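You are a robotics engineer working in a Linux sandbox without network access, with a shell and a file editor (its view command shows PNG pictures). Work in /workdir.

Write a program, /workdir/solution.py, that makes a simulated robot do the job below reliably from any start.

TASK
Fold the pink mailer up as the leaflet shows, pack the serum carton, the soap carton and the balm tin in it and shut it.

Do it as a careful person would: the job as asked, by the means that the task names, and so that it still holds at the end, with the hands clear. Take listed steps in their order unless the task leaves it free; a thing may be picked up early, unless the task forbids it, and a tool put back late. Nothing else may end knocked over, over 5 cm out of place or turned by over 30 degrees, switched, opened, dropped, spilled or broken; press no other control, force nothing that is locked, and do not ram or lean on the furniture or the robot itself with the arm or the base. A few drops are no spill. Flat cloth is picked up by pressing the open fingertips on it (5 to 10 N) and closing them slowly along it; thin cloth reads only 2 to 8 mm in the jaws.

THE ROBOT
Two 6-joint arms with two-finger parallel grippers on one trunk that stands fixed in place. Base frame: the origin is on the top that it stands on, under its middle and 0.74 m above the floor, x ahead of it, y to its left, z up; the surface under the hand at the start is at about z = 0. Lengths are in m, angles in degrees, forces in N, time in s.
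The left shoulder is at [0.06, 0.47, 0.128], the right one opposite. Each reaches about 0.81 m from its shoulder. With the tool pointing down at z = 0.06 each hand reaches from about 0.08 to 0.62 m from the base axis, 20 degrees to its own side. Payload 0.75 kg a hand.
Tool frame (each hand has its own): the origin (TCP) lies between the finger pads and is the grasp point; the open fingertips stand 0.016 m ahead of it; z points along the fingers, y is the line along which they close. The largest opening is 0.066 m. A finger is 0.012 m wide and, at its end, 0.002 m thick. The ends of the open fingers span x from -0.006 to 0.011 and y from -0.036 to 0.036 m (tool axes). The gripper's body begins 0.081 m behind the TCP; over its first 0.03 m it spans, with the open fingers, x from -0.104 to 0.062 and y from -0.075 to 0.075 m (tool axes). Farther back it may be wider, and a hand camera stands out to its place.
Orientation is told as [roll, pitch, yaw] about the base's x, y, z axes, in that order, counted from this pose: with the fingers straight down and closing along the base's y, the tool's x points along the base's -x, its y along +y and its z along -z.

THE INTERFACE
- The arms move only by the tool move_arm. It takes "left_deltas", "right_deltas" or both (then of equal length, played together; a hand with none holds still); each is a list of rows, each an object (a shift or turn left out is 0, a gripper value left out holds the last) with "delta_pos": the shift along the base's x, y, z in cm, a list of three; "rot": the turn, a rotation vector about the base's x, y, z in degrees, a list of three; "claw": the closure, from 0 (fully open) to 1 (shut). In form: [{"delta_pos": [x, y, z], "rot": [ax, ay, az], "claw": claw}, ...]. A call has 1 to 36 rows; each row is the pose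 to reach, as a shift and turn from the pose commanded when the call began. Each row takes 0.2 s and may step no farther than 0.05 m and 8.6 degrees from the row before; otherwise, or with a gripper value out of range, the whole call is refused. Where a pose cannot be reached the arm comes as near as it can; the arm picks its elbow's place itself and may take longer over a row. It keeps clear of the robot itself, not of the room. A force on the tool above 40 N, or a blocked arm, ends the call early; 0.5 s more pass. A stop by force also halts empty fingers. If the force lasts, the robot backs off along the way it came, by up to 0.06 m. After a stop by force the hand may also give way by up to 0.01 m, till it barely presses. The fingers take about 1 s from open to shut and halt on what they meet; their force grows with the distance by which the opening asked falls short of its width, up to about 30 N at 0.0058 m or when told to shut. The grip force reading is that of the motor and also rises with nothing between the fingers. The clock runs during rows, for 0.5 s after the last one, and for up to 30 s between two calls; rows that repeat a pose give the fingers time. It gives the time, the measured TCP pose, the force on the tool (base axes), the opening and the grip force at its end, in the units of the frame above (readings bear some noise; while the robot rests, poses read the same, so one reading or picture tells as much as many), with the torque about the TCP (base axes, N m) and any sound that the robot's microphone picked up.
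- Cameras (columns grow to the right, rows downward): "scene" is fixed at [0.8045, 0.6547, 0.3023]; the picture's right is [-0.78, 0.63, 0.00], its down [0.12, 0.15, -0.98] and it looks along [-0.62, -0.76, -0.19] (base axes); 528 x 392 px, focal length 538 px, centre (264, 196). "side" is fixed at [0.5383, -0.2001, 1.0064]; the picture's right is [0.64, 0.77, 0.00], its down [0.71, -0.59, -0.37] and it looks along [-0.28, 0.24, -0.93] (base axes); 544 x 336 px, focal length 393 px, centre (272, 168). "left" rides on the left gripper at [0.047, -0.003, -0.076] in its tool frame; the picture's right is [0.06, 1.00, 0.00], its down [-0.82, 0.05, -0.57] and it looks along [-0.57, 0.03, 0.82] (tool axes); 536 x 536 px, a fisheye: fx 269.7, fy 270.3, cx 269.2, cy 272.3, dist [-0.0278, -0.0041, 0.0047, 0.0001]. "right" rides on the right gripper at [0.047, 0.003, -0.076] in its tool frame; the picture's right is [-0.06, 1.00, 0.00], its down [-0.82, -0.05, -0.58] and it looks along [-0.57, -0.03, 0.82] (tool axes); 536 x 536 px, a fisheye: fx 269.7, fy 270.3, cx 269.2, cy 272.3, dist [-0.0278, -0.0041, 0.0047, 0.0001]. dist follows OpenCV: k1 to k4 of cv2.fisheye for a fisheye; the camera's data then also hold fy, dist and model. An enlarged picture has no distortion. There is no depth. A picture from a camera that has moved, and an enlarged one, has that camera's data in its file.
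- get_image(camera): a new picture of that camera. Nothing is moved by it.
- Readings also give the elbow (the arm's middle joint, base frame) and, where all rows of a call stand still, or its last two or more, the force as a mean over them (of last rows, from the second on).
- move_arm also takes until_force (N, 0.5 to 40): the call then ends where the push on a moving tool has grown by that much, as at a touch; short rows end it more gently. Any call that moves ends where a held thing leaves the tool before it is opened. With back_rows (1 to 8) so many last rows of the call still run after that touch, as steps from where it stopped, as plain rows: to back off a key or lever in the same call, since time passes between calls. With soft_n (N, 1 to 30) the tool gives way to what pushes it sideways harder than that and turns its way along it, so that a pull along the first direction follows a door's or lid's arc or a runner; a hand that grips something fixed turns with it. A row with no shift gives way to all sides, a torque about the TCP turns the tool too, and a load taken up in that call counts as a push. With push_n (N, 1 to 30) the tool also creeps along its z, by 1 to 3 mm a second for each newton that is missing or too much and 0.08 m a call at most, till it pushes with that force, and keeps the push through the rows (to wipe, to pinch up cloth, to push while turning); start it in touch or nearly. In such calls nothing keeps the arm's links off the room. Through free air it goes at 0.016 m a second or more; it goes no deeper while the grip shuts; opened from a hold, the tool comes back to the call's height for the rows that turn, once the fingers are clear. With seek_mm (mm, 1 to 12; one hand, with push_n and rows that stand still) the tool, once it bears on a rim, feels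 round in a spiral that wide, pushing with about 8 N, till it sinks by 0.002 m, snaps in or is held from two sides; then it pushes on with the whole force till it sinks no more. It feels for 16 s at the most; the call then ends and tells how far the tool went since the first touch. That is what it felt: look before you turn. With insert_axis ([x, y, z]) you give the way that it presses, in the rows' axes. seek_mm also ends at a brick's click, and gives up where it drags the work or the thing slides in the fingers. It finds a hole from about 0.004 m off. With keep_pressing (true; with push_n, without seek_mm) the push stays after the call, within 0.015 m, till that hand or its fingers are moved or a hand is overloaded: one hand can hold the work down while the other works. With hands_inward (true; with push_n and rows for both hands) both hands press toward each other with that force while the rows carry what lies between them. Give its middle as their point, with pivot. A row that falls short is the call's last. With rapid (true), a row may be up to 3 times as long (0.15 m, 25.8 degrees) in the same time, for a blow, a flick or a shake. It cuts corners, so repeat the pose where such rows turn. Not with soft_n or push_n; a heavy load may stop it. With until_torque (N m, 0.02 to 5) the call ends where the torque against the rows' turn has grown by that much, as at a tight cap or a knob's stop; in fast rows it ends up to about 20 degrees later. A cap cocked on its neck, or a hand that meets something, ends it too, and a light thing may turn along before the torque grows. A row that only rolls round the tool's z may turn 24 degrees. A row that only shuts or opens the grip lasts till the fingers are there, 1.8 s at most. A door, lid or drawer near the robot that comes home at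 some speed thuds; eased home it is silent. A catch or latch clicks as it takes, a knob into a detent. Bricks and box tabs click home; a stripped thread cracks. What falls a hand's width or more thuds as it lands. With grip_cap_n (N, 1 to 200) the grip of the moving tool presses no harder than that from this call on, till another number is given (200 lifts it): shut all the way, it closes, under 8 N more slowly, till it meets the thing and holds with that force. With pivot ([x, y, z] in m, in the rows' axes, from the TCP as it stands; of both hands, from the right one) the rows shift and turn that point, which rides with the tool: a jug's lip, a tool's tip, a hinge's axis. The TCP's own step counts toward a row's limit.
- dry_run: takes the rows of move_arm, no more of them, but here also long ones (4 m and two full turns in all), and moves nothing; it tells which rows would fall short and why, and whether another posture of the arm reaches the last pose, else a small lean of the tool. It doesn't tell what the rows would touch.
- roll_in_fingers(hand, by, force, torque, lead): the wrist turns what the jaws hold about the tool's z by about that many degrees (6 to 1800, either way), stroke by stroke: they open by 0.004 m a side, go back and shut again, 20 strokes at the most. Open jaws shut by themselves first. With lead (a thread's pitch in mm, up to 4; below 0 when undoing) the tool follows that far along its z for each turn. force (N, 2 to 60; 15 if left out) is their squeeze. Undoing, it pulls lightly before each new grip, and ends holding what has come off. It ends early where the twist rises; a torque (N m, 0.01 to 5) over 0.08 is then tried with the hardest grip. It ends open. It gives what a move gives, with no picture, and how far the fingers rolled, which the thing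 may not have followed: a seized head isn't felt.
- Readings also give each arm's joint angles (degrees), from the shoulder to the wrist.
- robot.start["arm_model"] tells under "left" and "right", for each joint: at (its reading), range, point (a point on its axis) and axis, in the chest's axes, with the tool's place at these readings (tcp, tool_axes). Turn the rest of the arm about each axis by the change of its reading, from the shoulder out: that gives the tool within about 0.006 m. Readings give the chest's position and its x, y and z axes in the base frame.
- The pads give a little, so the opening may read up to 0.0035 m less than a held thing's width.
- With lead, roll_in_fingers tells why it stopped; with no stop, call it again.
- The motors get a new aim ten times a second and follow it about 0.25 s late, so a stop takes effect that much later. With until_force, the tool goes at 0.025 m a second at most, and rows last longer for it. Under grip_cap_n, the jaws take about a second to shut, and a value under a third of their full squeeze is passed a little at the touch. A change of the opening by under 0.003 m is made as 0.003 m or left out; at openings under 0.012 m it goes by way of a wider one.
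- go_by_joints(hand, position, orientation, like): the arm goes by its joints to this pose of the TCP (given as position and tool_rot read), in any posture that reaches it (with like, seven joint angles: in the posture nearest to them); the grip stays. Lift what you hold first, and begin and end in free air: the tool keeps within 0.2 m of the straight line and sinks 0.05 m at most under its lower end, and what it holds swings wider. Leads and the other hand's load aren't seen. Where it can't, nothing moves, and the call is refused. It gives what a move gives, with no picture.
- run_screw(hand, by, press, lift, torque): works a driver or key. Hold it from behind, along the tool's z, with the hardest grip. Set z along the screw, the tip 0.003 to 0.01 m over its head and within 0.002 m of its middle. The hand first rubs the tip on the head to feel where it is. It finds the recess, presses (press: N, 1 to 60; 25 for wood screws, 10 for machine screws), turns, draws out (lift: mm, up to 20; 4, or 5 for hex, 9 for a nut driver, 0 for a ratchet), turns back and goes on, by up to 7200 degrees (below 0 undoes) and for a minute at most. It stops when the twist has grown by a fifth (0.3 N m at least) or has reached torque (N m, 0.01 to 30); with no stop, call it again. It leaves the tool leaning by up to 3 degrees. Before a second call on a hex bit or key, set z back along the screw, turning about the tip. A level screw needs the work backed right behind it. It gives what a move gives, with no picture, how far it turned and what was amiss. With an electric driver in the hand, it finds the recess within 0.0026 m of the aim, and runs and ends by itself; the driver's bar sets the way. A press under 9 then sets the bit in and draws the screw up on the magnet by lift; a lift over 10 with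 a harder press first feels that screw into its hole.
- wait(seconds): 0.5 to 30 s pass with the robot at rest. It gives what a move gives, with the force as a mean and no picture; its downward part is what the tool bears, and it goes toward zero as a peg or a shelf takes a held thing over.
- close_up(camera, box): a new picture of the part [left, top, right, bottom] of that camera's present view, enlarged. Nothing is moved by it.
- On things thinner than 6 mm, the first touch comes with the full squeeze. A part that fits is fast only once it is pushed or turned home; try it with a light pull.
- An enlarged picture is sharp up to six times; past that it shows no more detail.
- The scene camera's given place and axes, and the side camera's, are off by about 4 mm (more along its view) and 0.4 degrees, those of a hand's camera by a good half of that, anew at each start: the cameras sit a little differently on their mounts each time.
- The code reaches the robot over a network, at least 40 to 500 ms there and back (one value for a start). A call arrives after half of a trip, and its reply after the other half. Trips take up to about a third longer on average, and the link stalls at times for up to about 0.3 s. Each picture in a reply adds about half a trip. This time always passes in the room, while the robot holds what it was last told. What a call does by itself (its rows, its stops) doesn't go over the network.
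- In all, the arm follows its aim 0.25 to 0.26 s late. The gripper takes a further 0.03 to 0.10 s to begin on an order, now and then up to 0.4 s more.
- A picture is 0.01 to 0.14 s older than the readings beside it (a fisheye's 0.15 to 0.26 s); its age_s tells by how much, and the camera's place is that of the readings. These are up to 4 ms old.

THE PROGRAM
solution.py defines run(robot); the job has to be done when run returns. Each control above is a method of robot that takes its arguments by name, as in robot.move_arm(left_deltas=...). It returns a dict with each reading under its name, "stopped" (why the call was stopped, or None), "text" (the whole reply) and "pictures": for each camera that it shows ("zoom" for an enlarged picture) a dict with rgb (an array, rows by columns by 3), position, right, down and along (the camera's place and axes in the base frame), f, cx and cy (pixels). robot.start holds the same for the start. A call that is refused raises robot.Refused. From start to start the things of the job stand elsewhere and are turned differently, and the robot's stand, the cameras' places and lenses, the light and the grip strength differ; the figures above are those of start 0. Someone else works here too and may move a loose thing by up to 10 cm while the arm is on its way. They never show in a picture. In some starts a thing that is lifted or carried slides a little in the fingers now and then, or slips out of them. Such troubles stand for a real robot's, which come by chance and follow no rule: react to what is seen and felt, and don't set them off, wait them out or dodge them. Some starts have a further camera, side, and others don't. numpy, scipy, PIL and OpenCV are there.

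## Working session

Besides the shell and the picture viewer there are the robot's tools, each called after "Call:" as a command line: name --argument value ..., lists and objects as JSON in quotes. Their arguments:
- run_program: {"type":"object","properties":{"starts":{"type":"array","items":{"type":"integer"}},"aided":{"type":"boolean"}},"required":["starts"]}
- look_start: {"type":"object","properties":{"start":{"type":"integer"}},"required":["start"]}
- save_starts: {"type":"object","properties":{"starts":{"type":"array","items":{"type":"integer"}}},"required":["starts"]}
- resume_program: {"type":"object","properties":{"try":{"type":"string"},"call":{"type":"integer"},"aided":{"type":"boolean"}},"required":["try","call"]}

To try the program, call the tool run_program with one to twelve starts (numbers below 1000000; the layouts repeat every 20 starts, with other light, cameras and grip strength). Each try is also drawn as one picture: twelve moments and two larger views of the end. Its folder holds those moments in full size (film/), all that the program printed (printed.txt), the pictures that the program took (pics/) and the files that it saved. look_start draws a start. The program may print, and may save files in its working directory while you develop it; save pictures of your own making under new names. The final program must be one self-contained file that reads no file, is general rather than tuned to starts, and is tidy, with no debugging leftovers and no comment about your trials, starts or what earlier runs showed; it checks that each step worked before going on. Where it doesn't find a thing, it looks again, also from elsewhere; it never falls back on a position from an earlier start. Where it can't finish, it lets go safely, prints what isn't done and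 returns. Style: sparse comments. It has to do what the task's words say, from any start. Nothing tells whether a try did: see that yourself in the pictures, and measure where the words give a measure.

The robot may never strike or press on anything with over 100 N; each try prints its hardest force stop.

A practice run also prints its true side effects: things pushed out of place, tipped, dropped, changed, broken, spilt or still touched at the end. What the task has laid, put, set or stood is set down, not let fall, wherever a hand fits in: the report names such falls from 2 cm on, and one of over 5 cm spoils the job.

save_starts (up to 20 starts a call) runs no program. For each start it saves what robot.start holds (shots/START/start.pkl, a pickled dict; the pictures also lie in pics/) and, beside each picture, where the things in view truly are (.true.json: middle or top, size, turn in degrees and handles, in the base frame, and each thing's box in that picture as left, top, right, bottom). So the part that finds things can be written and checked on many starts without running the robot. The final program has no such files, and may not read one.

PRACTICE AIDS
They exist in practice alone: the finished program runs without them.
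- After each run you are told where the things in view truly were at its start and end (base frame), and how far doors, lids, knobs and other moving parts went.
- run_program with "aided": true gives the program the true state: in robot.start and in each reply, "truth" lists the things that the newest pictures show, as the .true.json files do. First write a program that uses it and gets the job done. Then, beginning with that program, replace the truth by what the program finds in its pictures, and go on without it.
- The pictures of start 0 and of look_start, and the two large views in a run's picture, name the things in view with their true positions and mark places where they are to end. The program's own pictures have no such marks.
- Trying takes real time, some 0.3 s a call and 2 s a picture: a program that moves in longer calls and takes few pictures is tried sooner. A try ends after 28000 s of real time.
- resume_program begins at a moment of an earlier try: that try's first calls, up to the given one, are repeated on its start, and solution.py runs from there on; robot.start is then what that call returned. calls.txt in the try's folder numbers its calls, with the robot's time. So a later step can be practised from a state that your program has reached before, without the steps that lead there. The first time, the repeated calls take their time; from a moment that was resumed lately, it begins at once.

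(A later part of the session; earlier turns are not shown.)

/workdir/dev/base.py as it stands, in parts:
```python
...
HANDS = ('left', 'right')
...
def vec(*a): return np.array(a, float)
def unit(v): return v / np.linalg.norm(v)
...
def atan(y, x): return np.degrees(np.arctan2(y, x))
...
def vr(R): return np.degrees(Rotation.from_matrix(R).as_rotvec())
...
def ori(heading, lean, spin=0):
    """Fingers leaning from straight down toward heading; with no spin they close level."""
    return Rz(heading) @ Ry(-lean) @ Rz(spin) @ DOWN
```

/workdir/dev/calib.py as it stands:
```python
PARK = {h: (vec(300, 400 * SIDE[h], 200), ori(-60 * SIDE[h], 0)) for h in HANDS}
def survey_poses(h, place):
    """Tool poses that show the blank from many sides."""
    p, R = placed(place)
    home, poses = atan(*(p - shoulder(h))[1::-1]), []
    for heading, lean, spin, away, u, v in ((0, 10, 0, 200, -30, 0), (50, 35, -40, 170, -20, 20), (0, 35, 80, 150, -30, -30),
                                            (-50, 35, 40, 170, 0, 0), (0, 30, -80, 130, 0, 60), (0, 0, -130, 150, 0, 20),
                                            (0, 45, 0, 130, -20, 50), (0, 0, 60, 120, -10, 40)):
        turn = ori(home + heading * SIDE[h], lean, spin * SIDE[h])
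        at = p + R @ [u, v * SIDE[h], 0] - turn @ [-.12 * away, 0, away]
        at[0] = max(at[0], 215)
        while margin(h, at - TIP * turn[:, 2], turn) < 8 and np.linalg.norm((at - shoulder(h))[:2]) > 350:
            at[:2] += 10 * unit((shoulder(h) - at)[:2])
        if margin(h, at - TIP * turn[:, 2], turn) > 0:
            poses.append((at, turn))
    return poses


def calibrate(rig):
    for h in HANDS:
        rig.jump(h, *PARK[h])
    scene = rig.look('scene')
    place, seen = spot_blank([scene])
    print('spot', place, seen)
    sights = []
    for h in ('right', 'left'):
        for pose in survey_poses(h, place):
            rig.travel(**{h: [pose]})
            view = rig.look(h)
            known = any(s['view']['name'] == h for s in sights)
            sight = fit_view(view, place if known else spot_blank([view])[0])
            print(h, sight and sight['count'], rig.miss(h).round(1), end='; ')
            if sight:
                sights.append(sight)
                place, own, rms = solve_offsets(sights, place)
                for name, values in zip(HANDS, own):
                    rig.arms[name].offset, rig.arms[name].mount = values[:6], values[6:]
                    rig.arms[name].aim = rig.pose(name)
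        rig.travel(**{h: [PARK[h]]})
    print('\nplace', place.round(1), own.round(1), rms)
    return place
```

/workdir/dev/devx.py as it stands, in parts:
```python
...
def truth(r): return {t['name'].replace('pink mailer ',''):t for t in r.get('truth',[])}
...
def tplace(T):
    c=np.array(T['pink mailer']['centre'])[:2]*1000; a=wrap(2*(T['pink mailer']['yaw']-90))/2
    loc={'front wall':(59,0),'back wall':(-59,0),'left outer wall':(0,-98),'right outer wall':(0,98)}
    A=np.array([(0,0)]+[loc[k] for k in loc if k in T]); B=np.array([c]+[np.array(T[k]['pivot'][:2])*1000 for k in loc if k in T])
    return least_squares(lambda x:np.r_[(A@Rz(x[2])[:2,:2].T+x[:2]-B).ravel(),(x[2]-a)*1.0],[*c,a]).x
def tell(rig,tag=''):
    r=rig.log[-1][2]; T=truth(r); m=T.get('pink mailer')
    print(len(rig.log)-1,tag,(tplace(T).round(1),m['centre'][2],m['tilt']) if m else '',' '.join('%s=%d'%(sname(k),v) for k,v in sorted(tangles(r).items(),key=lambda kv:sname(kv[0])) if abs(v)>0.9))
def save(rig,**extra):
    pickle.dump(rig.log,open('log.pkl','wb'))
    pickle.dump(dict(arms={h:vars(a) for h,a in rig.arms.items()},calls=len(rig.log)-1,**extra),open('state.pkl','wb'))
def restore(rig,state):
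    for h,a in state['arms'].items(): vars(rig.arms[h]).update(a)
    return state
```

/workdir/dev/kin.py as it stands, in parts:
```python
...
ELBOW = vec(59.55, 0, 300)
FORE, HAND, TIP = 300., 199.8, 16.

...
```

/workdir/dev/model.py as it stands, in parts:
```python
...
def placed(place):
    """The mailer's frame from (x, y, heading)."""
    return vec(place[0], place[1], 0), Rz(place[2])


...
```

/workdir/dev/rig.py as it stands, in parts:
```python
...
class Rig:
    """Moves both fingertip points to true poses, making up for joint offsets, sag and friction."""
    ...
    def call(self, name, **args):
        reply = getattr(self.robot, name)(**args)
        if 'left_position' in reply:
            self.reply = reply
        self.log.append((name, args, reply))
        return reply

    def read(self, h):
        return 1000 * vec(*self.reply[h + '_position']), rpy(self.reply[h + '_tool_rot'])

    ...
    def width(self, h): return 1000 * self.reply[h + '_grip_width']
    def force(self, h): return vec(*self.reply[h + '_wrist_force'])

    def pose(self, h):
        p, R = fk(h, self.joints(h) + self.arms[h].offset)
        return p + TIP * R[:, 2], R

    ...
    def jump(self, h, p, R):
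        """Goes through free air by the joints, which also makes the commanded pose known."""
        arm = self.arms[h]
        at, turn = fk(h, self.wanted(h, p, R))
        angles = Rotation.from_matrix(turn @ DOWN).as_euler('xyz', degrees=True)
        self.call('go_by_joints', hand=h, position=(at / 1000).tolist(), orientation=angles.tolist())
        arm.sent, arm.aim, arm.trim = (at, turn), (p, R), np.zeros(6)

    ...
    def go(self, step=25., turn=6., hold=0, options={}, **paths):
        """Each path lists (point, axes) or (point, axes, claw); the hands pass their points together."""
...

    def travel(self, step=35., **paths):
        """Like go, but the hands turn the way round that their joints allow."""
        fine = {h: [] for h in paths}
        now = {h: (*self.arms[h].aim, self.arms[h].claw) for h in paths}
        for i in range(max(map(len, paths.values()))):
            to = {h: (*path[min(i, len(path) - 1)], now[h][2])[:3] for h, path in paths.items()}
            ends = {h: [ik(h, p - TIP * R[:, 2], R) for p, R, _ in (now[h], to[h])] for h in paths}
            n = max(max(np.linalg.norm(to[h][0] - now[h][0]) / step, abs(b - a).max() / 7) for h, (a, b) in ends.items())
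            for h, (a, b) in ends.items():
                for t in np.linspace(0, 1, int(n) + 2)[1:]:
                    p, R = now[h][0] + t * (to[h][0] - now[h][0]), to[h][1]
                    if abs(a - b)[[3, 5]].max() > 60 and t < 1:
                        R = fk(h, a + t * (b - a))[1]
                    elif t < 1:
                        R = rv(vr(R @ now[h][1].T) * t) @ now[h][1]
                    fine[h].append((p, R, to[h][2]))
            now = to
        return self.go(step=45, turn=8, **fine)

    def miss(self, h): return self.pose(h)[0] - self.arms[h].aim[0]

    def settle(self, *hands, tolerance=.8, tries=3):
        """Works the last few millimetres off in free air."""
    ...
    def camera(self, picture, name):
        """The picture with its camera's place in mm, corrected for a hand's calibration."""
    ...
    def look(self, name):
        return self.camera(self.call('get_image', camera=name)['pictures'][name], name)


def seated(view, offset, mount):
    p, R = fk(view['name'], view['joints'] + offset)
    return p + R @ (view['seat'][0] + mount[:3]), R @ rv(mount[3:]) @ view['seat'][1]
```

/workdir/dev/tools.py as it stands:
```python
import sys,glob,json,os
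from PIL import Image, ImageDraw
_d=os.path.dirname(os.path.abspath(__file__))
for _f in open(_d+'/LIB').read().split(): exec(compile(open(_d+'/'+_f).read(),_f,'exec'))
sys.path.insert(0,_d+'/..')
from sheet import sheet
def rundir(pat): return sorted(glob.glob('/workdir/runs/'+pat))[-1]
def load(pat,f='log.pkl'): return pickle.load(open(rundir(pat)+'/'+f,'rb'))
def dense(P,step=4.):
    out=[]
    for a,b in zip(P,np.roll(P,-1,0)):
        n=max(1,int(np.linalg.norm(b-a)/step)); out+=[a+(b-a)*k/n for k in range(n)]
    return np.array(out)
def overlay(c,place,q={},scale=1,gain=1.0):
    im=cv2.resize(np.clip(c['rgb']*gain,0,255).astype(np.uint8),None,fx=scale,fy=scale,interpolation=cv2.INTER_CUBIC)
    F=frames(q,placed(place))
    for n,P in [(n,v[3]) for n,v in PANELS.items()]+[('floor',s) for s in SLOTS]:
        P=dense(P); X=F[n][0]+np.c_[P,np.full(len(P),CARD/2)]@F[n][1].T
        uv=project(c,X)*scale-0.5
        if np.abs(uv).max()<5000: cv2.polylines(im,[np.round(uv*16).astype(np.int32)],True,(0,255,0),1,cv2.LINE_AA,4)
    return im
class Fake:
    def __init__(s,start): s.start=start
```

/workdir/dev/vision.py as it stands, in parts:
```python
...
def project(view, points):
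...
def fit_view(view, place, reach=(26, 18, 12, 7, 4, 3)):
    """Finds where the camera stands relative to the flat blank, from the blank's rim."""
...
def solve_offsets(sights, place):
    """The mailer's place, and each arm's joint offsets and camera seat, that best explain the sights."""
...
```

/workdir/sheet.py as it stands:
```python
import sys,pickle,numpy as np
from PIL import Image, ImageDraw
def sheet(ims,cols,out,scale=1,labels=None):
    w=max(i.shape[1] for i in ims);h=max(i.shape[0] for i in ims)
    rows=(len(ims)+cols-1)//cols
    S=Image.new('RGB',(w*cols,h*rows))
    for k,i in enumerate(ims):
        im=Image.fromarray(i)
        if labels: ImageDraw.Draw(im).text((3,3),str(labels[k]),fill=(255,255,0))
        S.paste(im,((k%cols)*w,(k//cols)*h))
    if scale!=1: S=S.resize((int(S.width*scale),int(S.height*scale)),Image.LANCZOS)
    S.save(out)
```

Call:
run_program --starts '[4]' --aided true

```text
start 4: the program ran to its end; ended at 116 s after 58 calls; force stops 0; side effects: mailer is still touched; picture: runs/008_start4/film.png
truly, at the start (base frame, m): pink mailer middle [0.277, -0.128, 0.002], turned 93.0 degrees; serum carton middle [0.198, 0.23, 0.024], turned 88.0 degrees; pink mailer inside top [0.273, -0.128, 0.003], turned 93.0 degrees; soap carton middle [0.268, 0.228, 0.02], turned 81.0 degrees; balm tin middle [0.341, 0.213, 0.02], turned 85.0 degrees; pink mailer right outer wall middle [0.27, 0.001, 0.002], turned to -0.0 degrees (shut 90.0, open 0.0); pink mailer right front ear middle [0.358, -0.001, 0.002], turned to -0.0 degrees (shut 90.0, open 0.0); pink mailer front wall middle [0.366, -0.122, 0.002], turned to 0.0 degrees (shut 90.0, open 0.0); pink mailer right wall top middle [0.268, 0.035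, 0.002], turned to 0.0 degrees (shut 90.0, open 0.0); pink mailer right back ear middle [0.182, -0.012, 0.002], turned to 0.0 degrees (shut 90.0, open 0.0); pink mailer back wall middle [0.188, -0.133, 0.002], turned to -0.0 degrees (shut 90.0, open 0.0); pink mailer right inner wall middle [0.266, 0.068, 0.002], turned to 0.0 degrees (shut 90.0, open 0.0); order board middle [0.27, 0.224, 0.005], turned 85.0 degrees; pink mailer left outer wall middle [0.285, -0.256, 0.002], turned to -0.0 degrees (shut 90.0, open 0.0); pink mailer right lid wing middle [0.093, -0.029, 0.002], turned to 0.0 degrees (shut 90.0, open 0.0); pink mailer left front ear middle [0.373, -0.243, 0.002], turned to -0.0 degrees (shut 90.0, open 0.0)
truly, at the end (base frame, m): pink mailer middle [0.277, -0.129, 0.002], turned 93.0 degrees; serum carton middle [0.198, 0.23, 0.024], turned 88.0 degrees; pink mailer inside top [0.273, -0.129, 0.003], turned 93.0 degrees; soap carton middle [0.268, 0.228, 0.02], turned 81.0 degrees; balm tin middle [0.341, 0.213, 0.02], turned 85.0 degrees; pink mailer right outer wall middle [0.27, 0.0, 0.002], turned to 0.0 degrees (shut 90.0, open 0.0); pink mailer right back ear middle [0.183, -0.012, 0.002], turned to 0.0 degrees (shut 90.0, open 0.0); pink mailer right wall top middle [0.269, 0.034, 0.002], turned to -0.0 degrees (shut 90.0, open 0.0); pink mailer back wall middle [0.188, -0.133, 0.002], turned to 0.0 degrees (shut 90.0, open 0.0); pink mailer front wall middle [0.366, -0.124, 0.002], turned to 0.1 degrees (shut 90.0, open 0.0); pink mailer right front ear middle [0.359, -0.003, 0.002], turned to 0.0 degrees (shut 90.0, open 0.0); pink mailer left front ear middle [0.371, -0.245, 0.002], turned to -0.0 degrees (shut 90.0, open 0.0); pink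 mailer right inner wall middle [0.267, 0.067, 0.002], turned to -0.0 degrees (shut 90.0, open 0.0); pink mailer left outer wall middle [0.284, -0.258, 0.002], turned to 0.0 degrees (shut 90.0, open 0.0); pink mailer right lid wing middle [0.093, -0.029, 0.002], turned to 0.0 degrees (shut 90.0, open 0.0); pink mailer lid middle [0.1, -0.138, 0.002], turned to -0.0 degrees (shut 90.0, open 0.0)
truly, parts that move: pink mailer right outer wall turns from 90 (shut) to 0 (open) degrees: -0 at the start, -0 to -0 on the way, 0 at the end; pink mailer right front ear turns from 90 (shut) to 0 (open) degrees: -0 at the start, -0 to -0 on the way, 0 at the end; pink mailer front wall turns from 90 (shut) to 0 (open) degrees: 0 at the start, 0 to 0.1 on the way, 0.1 at the end; pink mailer right wall top turns from 90 (shut) to 0 (open) degrees: 0 at the start, 0 to 0 on the way, -0 at the end; pink mailer right back ear turns from 90 (shut) to 0 (open) degrees: 0 at the start, 0 to 0 on the way, 0 at the end; pink mailer back wall turns from 90 (shut) to 0 (open) degrees: -0 at the start, -0 to -0 on the way, 0 at the end; pink mailer right inner wall turns from 90 (shut) to 0 (open) degrees: 0 at the start, 0 to 0 on the way, -0 at the end; pink mailer left outer wall turns from 90 (shut) to 0 (open) degrees: -0 at the start, -0 to -0 on the way, 0 at the end
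spot [ 270. -120.    3.] 1.0655737
right 245 [ 0.5 -0.2  0.3]; right 119 [-0.2  1.5  1.1]; right 168 [0.8 1.1 1.2]; right 196 [1.2 0.5 0.7]; right 205 [1.  0.8 0.1]; right 235 [-0.3 -0.5 -0.7]; right 178 [ 1.5 -0.1  1.2]; right 162 [ 0.7 -0.7  0.1]; left 252 [-1.3  0.9  0.2]; left 128 [-1.7 -1.9 -1.3]; left 180 [-0.2 -0.9 -0.3]; left 241 [ 1.1 -0.   2.3]; left 227 [-0.1 -1.2 -0.1]; left 193 [ 0.3  0.6 -0. ]; left 155 [-0.2  0.2 -1.2]; 
place [ 270.8 -127.2    3.4] [[-0.2 -0.6  0.8  1.1  1.2  2.1 -1.5  1.7  1.2 -0.1  0.3 -0. ]
 [ 0.1 -0.2 -0.4  0.1  2.4  1.4 -2.  -2.8  1.3  0.3  0.3  0. ]] 2.6130995253141514
[ 277.  -127.6    3.4]
[0.6 0.7 0.4] [-0.2  0.9  0.6]
[ 1.  -2.3  6.6] [2.8 1.2 3.2] [-1.4  2.3  6. ] [2.8 0.6 3.9]
43  (array([ 278. , -128.2,    3.4]), 0.002, 0) 
44 touch (array([ 278. , -128.2,    3.4]), 0.002, 0) 
[5.2 0.4 2.8] [4.4 2.3 1.7]
45 5 (array([ 277. , -128.8,    2.9]), 0.002, 0) 
[ 2.6 -0.8 -0.3] [ 1.6  0.2 -1.2]
47 10 (array([ 277. , -128.8,    2.9]), 0.002, 0) 
[ 0.1 -0.1 -0.3] [ 0.3  1.2 -0.9]
48 20 (array([ 277. , -129. ,    2.9]), 0.002, 0) 
[ 0.5 -0.1 -0. ] [ 1.4  0.5 -1.1]
50 40 (array([ 277. , -129. ,    2.9]), 0.002, 0) 
[ 0.7  0.2 -1.3] [ 1.7  1.9 -1. ]
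51 60 (array([ 277. , -129. ,    2.9]), 0.002, 0) 
[-0.4 -0.4 -0.5] [ 2.6  2.6 -0.6]
52 80 (array([ 277. , -129. ,    2.9]), 0.002, 0) 
[ 0.1  0.8 -0.9] [2.6 1.9 0.4]
54 90 (array([ 277. , -129. ,    2.9]), 0.002, 0) 
[ 1.4 -0.  -0.6] [ 2.2  1.8 -0.4]
56 free (array([ 277. , -129. ,    2.9]), 0.002, 0) 
58 wait (array([ 277. , -129. ,    2.9]), 0.002, 0)
```

```bash
cd /workdir/dev; cat > t.py <<'E'
from tools import *
L=load('008*'); st=load('008*','state.pkl'); rig=Rig(Fake(L[0][2])); tp=tplace(truth(L[0][2]))
restore(rig,st)
S=[]
for nm,k,r in L[:st['calls']+1]:
    if 'left_position' in r: rig.reply=r
    if nm=='get_image' and k['camera'] in HANDS:
        v=rig.camera(r['pictures'][k['camera']],k['camera']); s=fit_view(v,st['place']); S.append(s)
pl,own,rms=solve_offsets(S,st['place']); print(pl,own,rms)
p,R=placed(pl)
for s in S:
    v=s['view'];o=own[HANDS.index(v['name'])]; at,ax=seated(v,o[:6],o[6:]); e=np.r_[p+R@s['position']-at,vr(R@s['axes']@ax.T)]
    print(v['name'],v['age_s'],v['joints'].round(),e,s['weight']@e)
E
python3 t.py
```

```text
[ 270.8 -127.2    3.4] [[-0.2 -0.6  0.8  1.1  1.2  2.1 -1.5  1.7  1.2 -0.1  0.3 -0. ]
 [ 0.1 -0.2 -0.4  0.1  2.4  1.4 -2.  -2.8  1.3  0.3  0.3  0. ]] 2.610675909970589
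right 0.252 [ 63. -11. 107.  -1.  74.   4.] [ 1.6 -4.4  0.3 -0.1  0.2  0.1] [ 2.6 -5.9  2.5 -5.2 -0.2  0.4]
right 0.247 [ 83.  -9. 125. -39.  58.  53.] [ 0.2 -0.2  1.7  0.2  0.8  0. ] [ 0.1  0.   3.2  2.6  5.8 -0. ]
right 0.252 [ 66. -20. 137.  -8.  27.  91.] [ 0.3 -0.1  0.6 -0.5 -0.2  0.6] [ 0.7 -0.1  1.  -4.8 -3.1  6.9]
right 0.242 [ 24.  -7. 123.  39.  63. -63.] [-1.  -0.3 -0.7 -0.2 -0.1 -0.4] [-1.8 -0.7 -1.7 -2.2 -0.6 -4.4]
right 0.25 [  44.  -26.  141.   12.   35. -104.] [ 0.4  0.1 -0.6  0.2  0.8 -0.2] [ 0.9  0.1 -1.3  1.4  8.2 -2. ]
right 0.242 [  54.   10.   90.    0.   78. -135.] [ 0.3 -3.1 -0.8  0.5  0.1 -0.4] [ 0.6 -4.4 -1.5  1.7  0.9 -4.1]
right 0.239 [ 45. -38. 162.  37.  13. -48.] [ 0.3  1.1  0.5 -0.1  0.   0.7] [ 0.7  2.6  1.1 -0.4 -0.   7.4]
right 0.238 [ 58.   3. 105.  -0.  70.  58.] [-0.2 -0.8 -0.3  0.3 -0.   0.3] [-0.4 -1.1 -0.4  2.4  0.2  3.6]
left 0.212 [74. 41. 32. -1. 97.  3.] [ 0.3  2.3 -0.8 -0.1  0.1 -0.1] [ 0.4  3.8 -0.8  1.2  1.  -0.6]
left 0.21 [ 86.  28.  74. -36.  65.  35.] [ 0.3 -0.1  0.9 -0.   0.7 -0. ] [ 0.4 -0.1  1.4 -0.6  5.4 -1.5]
left 0.222 [75. 21. 86. -5. 37. 85.] [ 0.2 -0.6  0.2  0.2 -0.7 -0.5] [ 0.3 -1.1  0.1  1.6 -7.2 -6. ]
left 0.232 [ 51.  31.  68.  34.  69. -41.] [-1.  -0.7  1.2  0.3 -0.2  0.2] [-2.1 -1.4  1.4  1.6 -0.6  2.4]
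left 0.221 [ 66.  13.  98.   2.  38. -88.] [ 0.6 -0.2  0.8 -0.1  0.4  0.4] [ 1.4 -0.4  1.8 -1.1  4.   4.7]
left 0.219 [  69.   44.   34.   -1.  100. -134.] [-0.3  1.2 -0.5 -0.2 -0.1  0.3] [-0.4  1.5 -0.9 -0.1 -0.5  2.9]
left 0.223 [72. 46. 36. -1. 96. 59.] [ 0.   1.6 -0.5 -0.2 -0.1 -0.9] [  0.    2.4  -0.4   0.1  -1.  -10. ]
```

```bash
cd /workdir; python3 - <<'E'
s=open('dev/rig.py').read()
s=s.replace("def travel(self, step=35., **paths)","def travel(self, step=35., hold=0, **paths)").replace("self.go(step=45, turn=8, **fine)","self.go(step=45, turn=8, hold=hold, **fine)")
open('dev/rig.py','w').write(s)
s=open('dev/calib.py').read()
s=s.replace("rig.travel(**{h: [pose]})","rig.travel(hold=3, **{h: [pose]})")
open('dev/calib.py','w').write(s)
E
cat > dev/e4.py <<'E'
def zoom(rig,cam,X,half):
    v=rig.camera(rig.log[0][2]['pictures'][cam],cam); u=project(v,X); H,Wd=v['rgb'].shape[:2]
    r=half*v['f']/((X-v['position'])@v['axes'][:,2]); r=max(r,H/12); a=r*Wd/H
    u=np.clip(u,[a,r],[Wd-a,H-r])
    z=rig.call('close_up',camera=cam,box=[float(u[0]-a),float(u[1]-r),float(u[0]+a),float(u[1]+r)])
    return rig.camera(z['pictures']['zoom'],cam)
def run(robot):
    rig=Rig(robot)
    place=calibrate(rig)
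    print(tplace(truth(robot.start))); save(rig,place=place)
    try:
        c=1000*robot.start['pictures']['scene']['position']; X=vec(330,-150,100); az=atan(*(X-c)[1::-1]); el=atan((c-X)[2],np.linalg.norm((c-X)[:2]))
        out=[]
        for spin,claw in ((180,0),(90,0),(180,1),(90,1)):
            R=ori(az,-el,spin)
            rig.travel(hold=5,right=[(X,R,claw)])
            out.append((rig.pose('right'),zoom(rig,'scene',X-R[:,2]*75,110),zoom(rig,'scene',X-R[:,2]*25,40),rig.width('right')))
        pickle.dump(out,open('fingers.pkl','wb'))
    finally: pickle.dump(rig.log,open('log.pkl','wb'))
E
./mk e4.py
```

```text
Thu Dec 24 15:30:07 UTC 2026
```

Call:
run_program --starts '[4]' --aided true

```text
start 4: the program ran to its end; ended at 122 s after 50 calls; force stops 0; side effects: none; picture: runs/009_start4/film.png
truly, at the start (base frame, m): pink mailer middle [0.277, -0.128, 0.002], turned 93.0 degrees; serum carton middle [0.198, 0.23, 0.024], turned 88.0 degrees; pink mailer inside top [0.273, -0.128, 0.003], turned 93.0 degrees; soap carton middle [0.268, 0.228, 0.02], turned 81.0 degrees; balm tin middle [0.341, 0.213, 0.02], turned 85.0 degrees; pink mailer right outer wall middle [0.27, 0.001, 0.002], turned to -0.0 degrees (shut 90.0, open 0.0); pink mailer right front ear middle [0.358, -0.001, 0.002], turned to -0.0 degrees (shut 90.0, open 0.0); pink mailer front wall middle [0.366, -0.122, 0.002], turned to 0.0 degrees (shut 90.0, open 0.0); pink mailer right wall top middle [0.268, 0.035, 0.002], turned to 0.0 degrees (shut 90.0, open 0.0); pink mailer right back ear middle [0.182, -0.012, 0.002], turned to 0.0 degrees (shut 90.0, open 0.0); pink mailer back wall middle [0.188, -0.133, 0.002], turned to -0.0 degrees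 (shut 90.0, open 0.0); pink mailer right inner wall middle [0.266, 0.068, 0.002], turned to 0.0 degrees (shut 90.0, open 0.0); order board middle [0.27, 0.224, 0.005], turned 85.0 degrees; pink mailer left outer wall middle [0.285, -0.256, 0.002], turned to -0.0 degrees (shut 90.0, open 0.0); pink mailer right lid wing middle [0.093, -0.029, 0.002], turned to 0.0 degrees (shut 90.0, open 0.0); pink mailer left front ear middle [0.373, -0.243, 0.002], turned to -0.0 degrees (shut 90.0, open 0.0)
truly, at the end (base frame, m): pink mailer middle [0.277, -0.128, 0.002], turned 93.0 degrees; serum carton middle [0.198, 0.23, 0.024], turned 88.0 degrees; pink mailer inside top [0.273, -0.128, 0.003], turned 93.0 degrees; soap carton middle [0.268, 0.228, 0.02], turned 81.0 degrees; balm tin middle [0.341, 0.213, 0.02], turned 85.0 degrees; pink mailer front wall middle [0.366, -0.122, 0.002], turned to 0.0 degrees (shut 90.0, open 0.0); pink mailer left front ear middle [0.373, -0.243, 0.002], turned to -0.0 degrees (shut 90.0, open 0.0); pink mailer left outer wall middle [0.285, -0.256, 0.002], turned to -0.0 degrees (shut 90.0, open 0.0); pink mailer right front ear middle [0.358, -0.001, 0.002], turned to -0.0 degrees (shut 90.0, open 0.0); pink mailer back wall middle [0.188, -0.133, 0.002], turned to -0.0 degrees (shut 90.0, open 0.0); pink mailer left wall top middle [0.287, -0.29, 0.002], turned to 0.0 degrees (shut 90.0, open 0.0); pink mailer right outer wall middle [0.27, 0.001, 0.002], turned to -0.0 degrees (shut 90.0, open 0.0); pink mailer left back ear middle [0.196, -0.254, 0.002], turned to 0.0 degrees (shut 90.0, open 0.0); pink mailer left inner wall middle [0.289, -0.323, 0.002], turned to 0.0 degrees (shut 90.0, open 0.0); pink mailer right wall top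 middle [0.268, 0.035, 0.002], turned to 0.0 degrees (shut 90.0, open 0.0); pink mailer right back ear middle [0.182, -0.012, 0.002], turned to 0.0 degrees (shut 90.0, open 0.0)
truly, parts that move: pink mailer right outer wall turns from 90 (shut) to 0 (open) degrees: -0 at the start, -0 to -0 on the way, -0 at the end; pink mailer right front ear turns from 90 (shut) to 0 (open) degrees: -0 at the start, -0 to -0 on the way, -0 at the end; pink mailer front wall turns from 90 (shut) to 0 (open) degrees: 0 at the start, 0 to 0 on the way, 0 at the end; pink mailer right wall top turns from 90 (shut) to 0 (open) degrees: 0 at the start, 0 to 0 on the way, 0 at the end; pink mailer right back ear turns from 90 (shut) to 0 (open) degrees: 0 at the start, 0 to 0 on the way, 0 at the end; pink mailer back wall turns from 90 (shut) to 0 (open) degrees: -0 at the start, -0 to -0 on the way, -0 at the end; pink mailer right inner wall turns from 90 (shut) to 0 (open) degrees: 0 at the start, 0 to 0 on the way, 0 at the end; pink mailer left outer wall turns from 90 (shut) to 0 (open) degrees: -0 at the start, -0 to -0 on the way, -0 at the end
spot [ 270. -120.    3.] 1.0655737
right 248 [1.1 1.1 1. ]; right 121 [0.4 1.8 0.8]; right 169 [0.8 1.4 0.9]; right 193 [0.5 0.4 0.2]; right 207 [0.7 0.9 0.7]; right 237 [ 0.2 -0.6 -0.1]; right 174 [1.4 0.4 1.5]; right 163 [ 1.3 -0.3  0.5]; left 254 [-0.4 -0.4  0.1]; left 119 [-0.5 -0.9 -3.8]; left 183 [ 0.2 -1.1 -0.5]; left 241 [ 0.8 -2.   2. ]; left 230 [ 0.5 -1.3 -0.2]; left 196 [0.4 0.3 0.3]; left 152 [-0.6  1.1 -3.5]; 
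place [ 270.6 -128.1    3.2] [[-0.3 -0.4  0.5  1.2  1.3  1.7 -1.9  1.3  1.3  0.   0.2 -0. ]
 [ 0.1 -0.2 -0.3 -0.1  2.4  1.5 -1.7 -2.1  1.1  0.3  0.1  0. ]] 0.9699669254505949
[ 277.  -127.6    3.4]
```

```bash
cd /workdir/dev; cat > t.py <<'E'
from tools import *
O=load('009*','fingers.pkl'); ims=[]
for k in (1,2):
  for (p,R),*z,w in O:
    v=z[k-1]; sc=(3 if k==1 else 9); 
    side=R[:,1] if abs(R[:,1]@unit(p-v['position']))<0.5 else R[:,0]
    a,b=np.meshgrid((np.arange(450)-225)/sc*(1.0 if k==1 else 1.0),(np.arange(500)-450)/sc)
    X=p+a[...,None]*side+b[...,None]*R[:,2]
    uv=(project(v,X)-.5).astype(np.float32); im=cv2.remap(v['rgb'],uv[...,0],uv[...,1],cv2.INTER_CUBIC)
    im=(255*(im/255.)**0.55).astype(np.uint8); st=10 if k==1 else 5
    for i in range(-200,200,st):
        cv2.line(im,(225+i*sc,0),(225+i*sc,499),(255,255,0) if i==0 else (60,160,160),1) if i%(2*st)==0 else None
        cv2.line(im,(0,450+i*sc),(449,450+i*sc),(255,255,0) if i==0 else (60,160,160),1) if i%(2*st)==0 else None
    ims.append(im); print(w)
sheet(ims,4,'/workdir/v/a.png')
E
python3 t.py
```

```text
65.9
65.9
0.0
0.0
65.9
65.9
0.0
0.0
```

View /workdir/v/a.png

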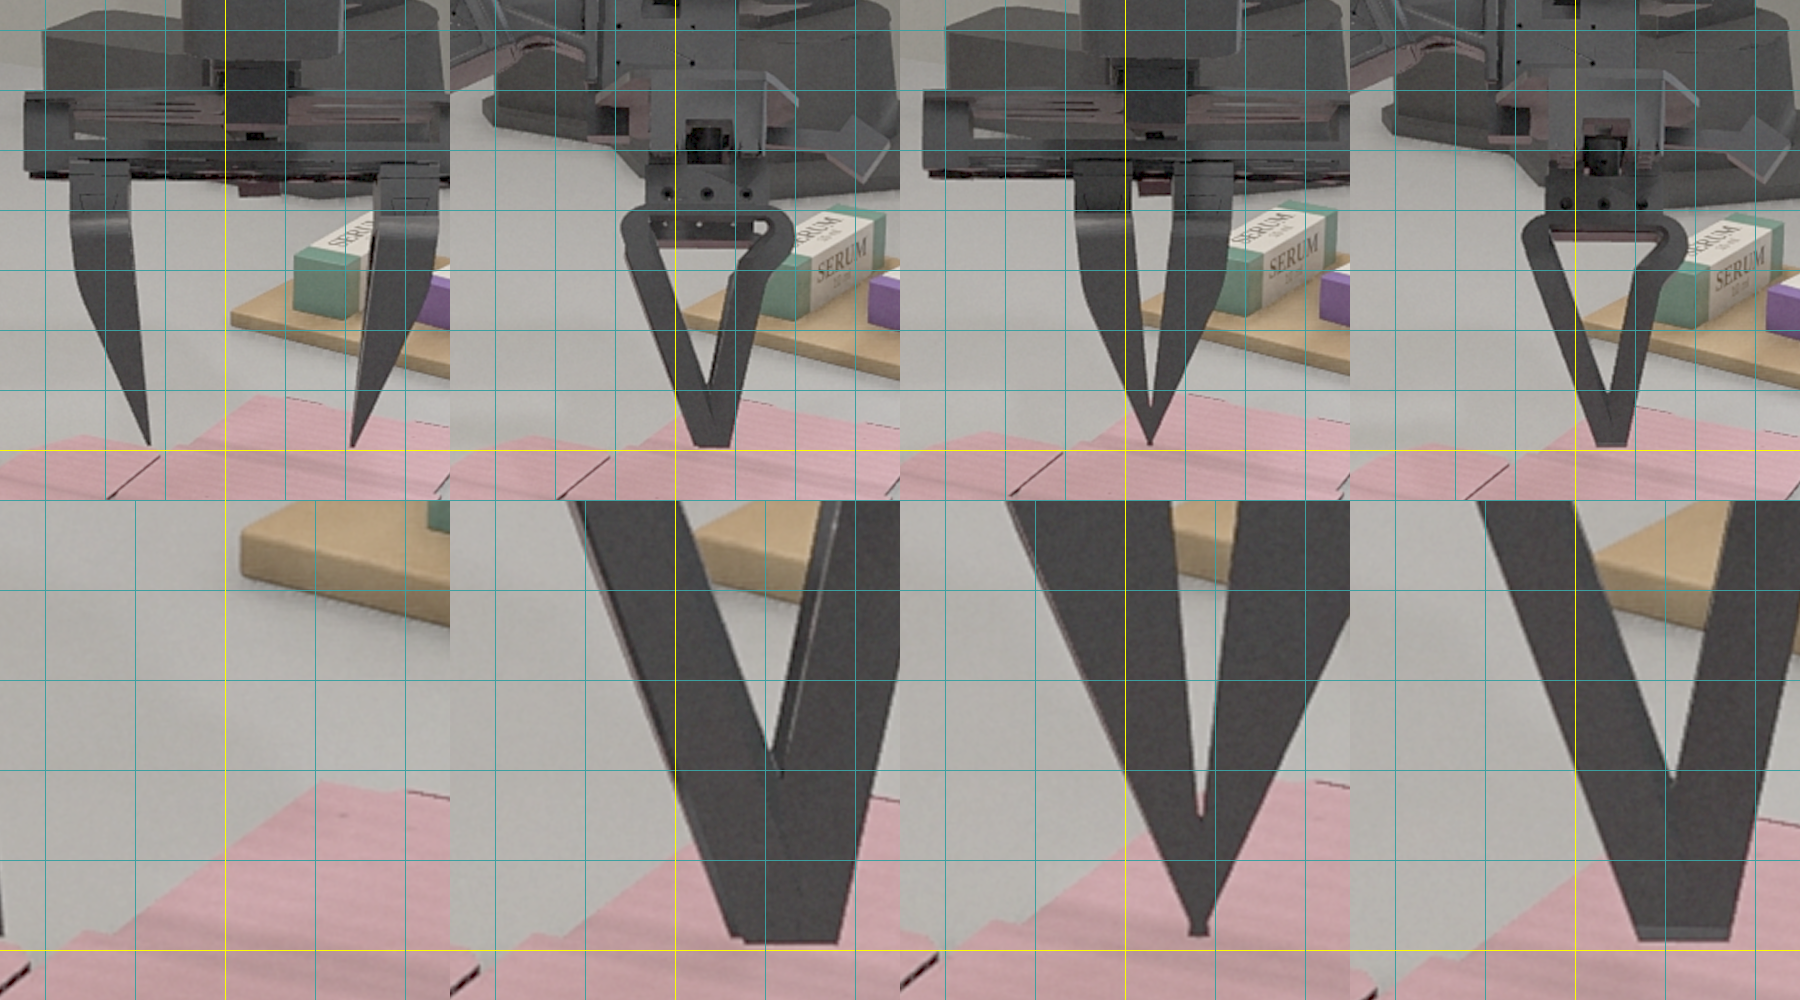

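```bash
cd /workdir; python3 - <<'E'
import re
for f in ('rig.py','calib.py'):
    s=open('dev/'+f).read()
    s=s.replace("TIP * R[:, 2]","R @ TIP").replace("TIP * turn[:, 2]","turn @ TIP")
    open('dev/'+f,'w').write(s)
s=open('dev/kin.py').read()
s=s.replace("FORE, HAND, TIP = 300., 199.8, 16.","FORE, HAND = 300., 199.8\nTIP = vec(3.5, 0, 16)   # between the fingertips, in the tool's frame")
open('dev/kin.py','w').write(s)
E
sed -n '1,6p' dev/e4.py >> dev/devx.py
cat >> dev/devx.py <<'E'
def begin(robot,fresh=False):
    rig=Rig(robot); restore(rig,STATE)
    if fresh:
        for h in HANDS: rig.arms[h].claw=0; rig.jump(h,*PARK[h])
    return rig
def lowest(rig,h):
    p,R=rig.pose(h); w=rig.width(h)/2
    return min((p+R@[a,b,0])[2] for a in (-5,5) for b in (-w-1,w+1))
E
cat > dev/e5.py <<'E'
def run(robot):
    rig=begin(robot,True); place=STATE['place']
    P,M=placed(place); W=lambda *a:P+M@vec(*a); y=place[2]
    try:
        for R in (ori(90,0),ori(90,40),ori(90,50,90),ori(90,50,-90)):
            w=33+1; dz=-min((R@[a,b,0])[2] for a in (-5,5) for b in (-w,w)); X=vec(400,-330,dz)
            rig.travel(right=[(X+[0,0,60],R),(X+[0,0,8],R)]); rig.go(step=2,right=[(X+[0,0,-2],R)],hold=1)
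            print('low',round(lowest(rig,'right'),1),rig.miss('right'),rig.force('right')); rig.go(right=[(X+[0,0,60],R)])
        L=ori(-75,35)
        R=ori(90+y,55,90); f=R[:,1]*33*np.sign(-R[2,1])
        rig.travel(left=[(W(0,40,60),L,1)],right=[(W(0,-240,60)-f,R,0)])
        rig.go(step=10,left=[(W(0,40,12),L)],right=[(W(0,-238,8)-f,R)]); rig.settle('left','right')
        rig.go(step=2,left=[(W(0,40,4),L)],right=[(W(0,-234,0.5)-f,R)])
        print(lowest(rig,'left'),lowest(rig,'right'),rig.miss('left'),rig.miss('right'),rig.force('left'),rig.force('right'))
        rig.look('scene');tell(rig)
        for v in (-230,-227,-225,-223,-221,-218,-210,-200):
            rig.go(step=1.5,right=[(W(0,v,0.5)-f,R)]); tell(rig,v);print('   ',rig.miss('right'),rig.force('right'))
        zoom(rig,'scene',W(0,-220,0),60)
        for z in (3,6,12,25):
            rig.go(step=1.5,right=[(W(0,-200,z)-f,R)]); tell(rig,z);print('   ',rig.miss('right'),rig.force('right'))
        zoom(rig,'scene',W(0,-190,0),100)
    finally: pickle.dump(rig.log,open('log.pkl','wb'))
E
./mk e5.py '009*'
```

```text
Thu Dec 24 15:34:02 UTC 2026
```

Call:
run_program --starts '[4]' --aided true

```text
start 4: the program ran to its end; ended at 65 s after 36 calls; force stops 0; side effects: mailer is still touched; picture: runs/010_start4/film.png
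truly, at the start (base frame, m): pink mailer middle [0.277, -0.128, 0.002], turned 93.0 degrees; serum carton middle [0.198, 0.23, 0.024], turned 88.0 degrees; pink mailer inside top [0.273, -0.128, 0.003], turned 93.0 degrees; soap carton middle [0.268, 0.228, 0.02], turned 81.0 degrees; balm tin middle [0.341, 0.213, 0.02], turned 85.0 degrees; pink mailer right outer wall middle [0.27, 0.001, 0.002], turned to -0.0 degrees (shut 90.0, open 0.0); pink mailer right front ear middle [0.358, -0.001, 0.002], turned to -0.0 degrees (shut 90.0, open 0.0); pink mailer front wall middle [0.366, -0.122, 0.002], turned to 0.0 degrees (shut 90.0, open 0.0); pink mailer right wall top middle [0.268, 0.035, 0.002], turned to 0.0 degrees (shut 90.0, open 0.0); pink mailer right back ear middle [0.182, -0.012, 0.002], turned to 0.0 degrees (shut 90.0, open 0.0); pink mailer back wall middle [0.188, -0.133, 0.002], turned to -0.0 degrees (shut 90.0, open 0.0); pink mailer right inner wall middle [0.266, 0.068, 0.002], turned to 0.0 degrees (shut 90.0, open 0.0); order board middle [0.27, 0.224, 0.005], turned 85.0 degrees; pink mailer left outer wall middle [0.285, -0.256, 0.002], turned to -0.0 degrees (shut 90.0, open 0.0); pink mailer right lid wing middle [0.093, -0.029, 0.002], turned to 0.0 degrees (shut 90.0, open 0.0); pink mailer left front ear middle [0.373, -0.243, 0.002], turned to -0.0 degrees (shut 90.0, open 0.0)
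truly, at the end (base frame, m): pink mailer middle [0.275, -0.11, 0.002], turned 93.0 degrees; serum carton middle [0.198, 0.23, 0.024], turned 88.0 degrees; pink mailer inside top [0.271, -0.11, 0.003], turned 93.0 degrees; soap carton middle [0.268, 0.228, 0.02], turned 81.0 degrees; balm tin middle [0.341, 0.213, 0.02], turned 85.0 degrees; pink mailer left inner wall middle [0.285, -0.306, 0.003], turned to 0.8 degrees (shut 90.0, open 0.0); pink mailer left wall top middle [0.284, -0.272, 0.002], turned to 1.0 degrees (shut 90.0, open 0.0); pink mailer front wall middle [0.364, -0.105, 0.002], turned to 0.2 degrees (shut 90.0, open 0.0); pink mailer back wall middle [0.186, -0.114, 0.002], turned to 0.0 degrees (shut 90.0, open 0.0); pink mailer left outer wall middle [0.282, -0.239, 0.002], turned to 0.1 degrees (shut 90.0, open 0.0); pink mailer right outer wall middle [0.269, 0.019, 0.002], turned to 0.0 degrees (shut 90.0, open 0.0); pink mailer right front ear middle [0.357, 0.016, 0.002], turned to 0.0 degrees (shut 90.0, open 0.0); pink mailer right back ear middle [0.181, 0.007, 0.002], turned to 0.0 degrees (shut 90.0, open 0.0); pink mailer right wall top middle [0.267, 0.053, 0.002], turned to 0.0 degrees (shut 90.0, open 0.0); pink mailer left back ear middle [0.193, -0.235, 0.002], turned to 0.2 degrees (shut 90.0, open 0.0); pink mailer left front ear middle [0.37, -0.226, 0.002], turned to 0.0 degrees (shut 90.0, open 0.0)
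truly, parts that move: pink mailer right outer wall turns from 90 (shut) to 0 (open) degrees: -0 at the start, -0 to 0.1 on the way, 0 at the end; pink mailer right front ear turns from 90 (shut) to 0 (open) degrees: -0 at the start, -0 to -0 on the way, 0 at the end; pink mailer front wall turns from 90 (shut) to 0 (open) degrees: 0 at the start, 0 to 0.2 on the way, 0.2 at the end; pink mailer right wall top turns from 90 (shut) to 0 (open) degrees: 0 at the start, 0 to 0 on the way, 0 at the end; pink mailer right back ear turns from 90 (shut) to 0 (open) degrees: 0 at the start, 0 to 0 on the way, 0 at the end; pink mailer back wall turns from 90 (shut) to 0 (open) degrees: -0 at the start, -0 to -0 on the way, 0 at the end; pink mailer right inner wall turns from 90 (shut) to 0 (open) degrees: 0 at the start, 0 to 0 on the way, 0 at the end; pink mailer left outer wall turns from 90 (shut) to 0 (open) degrees: -0 at the start, -0 to 0.3 on the way, 0.1 at the end
low 2.9 [1.  1.3 5. ] [-3.8 -0.5 14.1]
low 3.8 [0.9 0.  6. ] [-4.2 -4.8 14.7]
low 4.4 [-0.8 -0.6  6. ] [-7.2 -4.7 15.9]
low 4.2 [ 0.3 -0.7  5.9] [-4.3 -5.  15.7]
4.148930421863566 3.3399249211908817 [ 0.9 -1.4  3.1] [ 0.4 -2.6  3.1] [0.1 2.3 3.8] [ -4.6 -11.5  18.9]
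22  (array([ 277.4, -128.2,    3.2]), 0.002, 0) 
23 -230 (array([ 277.6, -128.4,    3.2]), 0.002, 0) 
    [ 0.7 -6.4  3.2] [ -6.9 -16.4  20.6]
24 -227 (array([ 277.6, -128.6,    3.2]), 0.002, 0) 
    [ 1.9 -8.4  3.2] [ -7.4 -16.9  19.6]
25 -225 (array([ 277.6, -128.6,    3.2]), 0.002, 0) 
    [ 2.4 -9.9  3.1] [ -8.3 -18.3  23.8]
26 -223 (array([ 277.6, -128.6,    3.2]), 0.002, 0) 
    [  3.8 -10.    3.3] [ -5.4 -18.   20.1]
27 -221 (array([ 277.6, -128.6,    3.2]), 0.002, 0) 
    [  5.1 -10.1   3.4] [ -3.4 -16.2  19. ]
28 -218 (array([ 277.6, -128.6,    3.2]), 0.002, 0) 
    [  6.3 -10.2   3.3] [ -4.3 -17.4  19.5]
29 -210 (array([ 277. , -122. ,    3.6]), 0.002, 0) 
    [ 7.6 -8.2  3.7] [ -1.9 -13.7  13.9]
30 -200 (array([ 277. , -114.8,    4.1]), 0.002, 0) 
    [ 10.1 -10.4   3.7] [  1.1 -13.4  13.4]
32 3 (array([ 277., -113.,    4.]), 0.002, 0) 
    [ 9.4 -8.9  1.4] [ 4.  -9.8  4.7]
33 6 (array([ 275.6, -110.2,    3.1]), 0.002, 0) 
    [ 3.4 -6.2 -1. ] [ 2.7 -7.  -1.9]
34 12 (array([ 275. , -110. ,    2.9]), 0.002, 0) to-=1
    [-3.3  0.3 -1. ] [-0.5 -0.3 -1.1]
35 25 (array([ 275. , -110. ,    2.9]), 0.002, 0) to-=1
    [-0.7  0.4 -0. ] [ 0.6 -0.1 -1.3]
```

```bash
cd /workdir/dev; cat > t.py <<'E'
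from tools import *
L=load('009*'); st=load('009*','state.pkl'); rig=Rig(Fake(L[0][2])); restore(rig,st)
ims=[];n=0
for nm,k,r in L[:st['calls']+1]:
    if 'left_position' in r: rig.reply=r
    if nm=='get_image' and k['camera'] in HANDS:
        n+=1
        if n not in (2,10): continue
        h=k['camera'];v=rig.camera(r['pictures'][h],h); p,R=rig.pose(h)
        im=cv2.resize((255*(v['rgb'][170:330,120:420]/255.)**0.6).astype(np.uint8),None,fx=5,fy=5,interpolation=cv2.INTER_CUBIC)
        for s in (1,-1):
            w=rig.width(h)/2
            for a,b in (([5,0,0],[-5,0,0]),([5,0,0],[5+4.6,2,-20]),([5,1,0],[9.6,10.3,-20]),([-5,0,0],[-12.3,2,-20])):
                uv=(project(v,p+(np.array([a,b])+[0,w,0])*[1,s,1]@R.T)-[120,170])*5
                cv2.line(im,*[tuple(int(x) for x in u) for u in uv],(0,255,0),1,cv2.LINE_AA)
        ims.append(im)
sheet(ims,1,'/workdir/v/a.png',0.8)
E
python3 t.py
```

```text
(no output)
```

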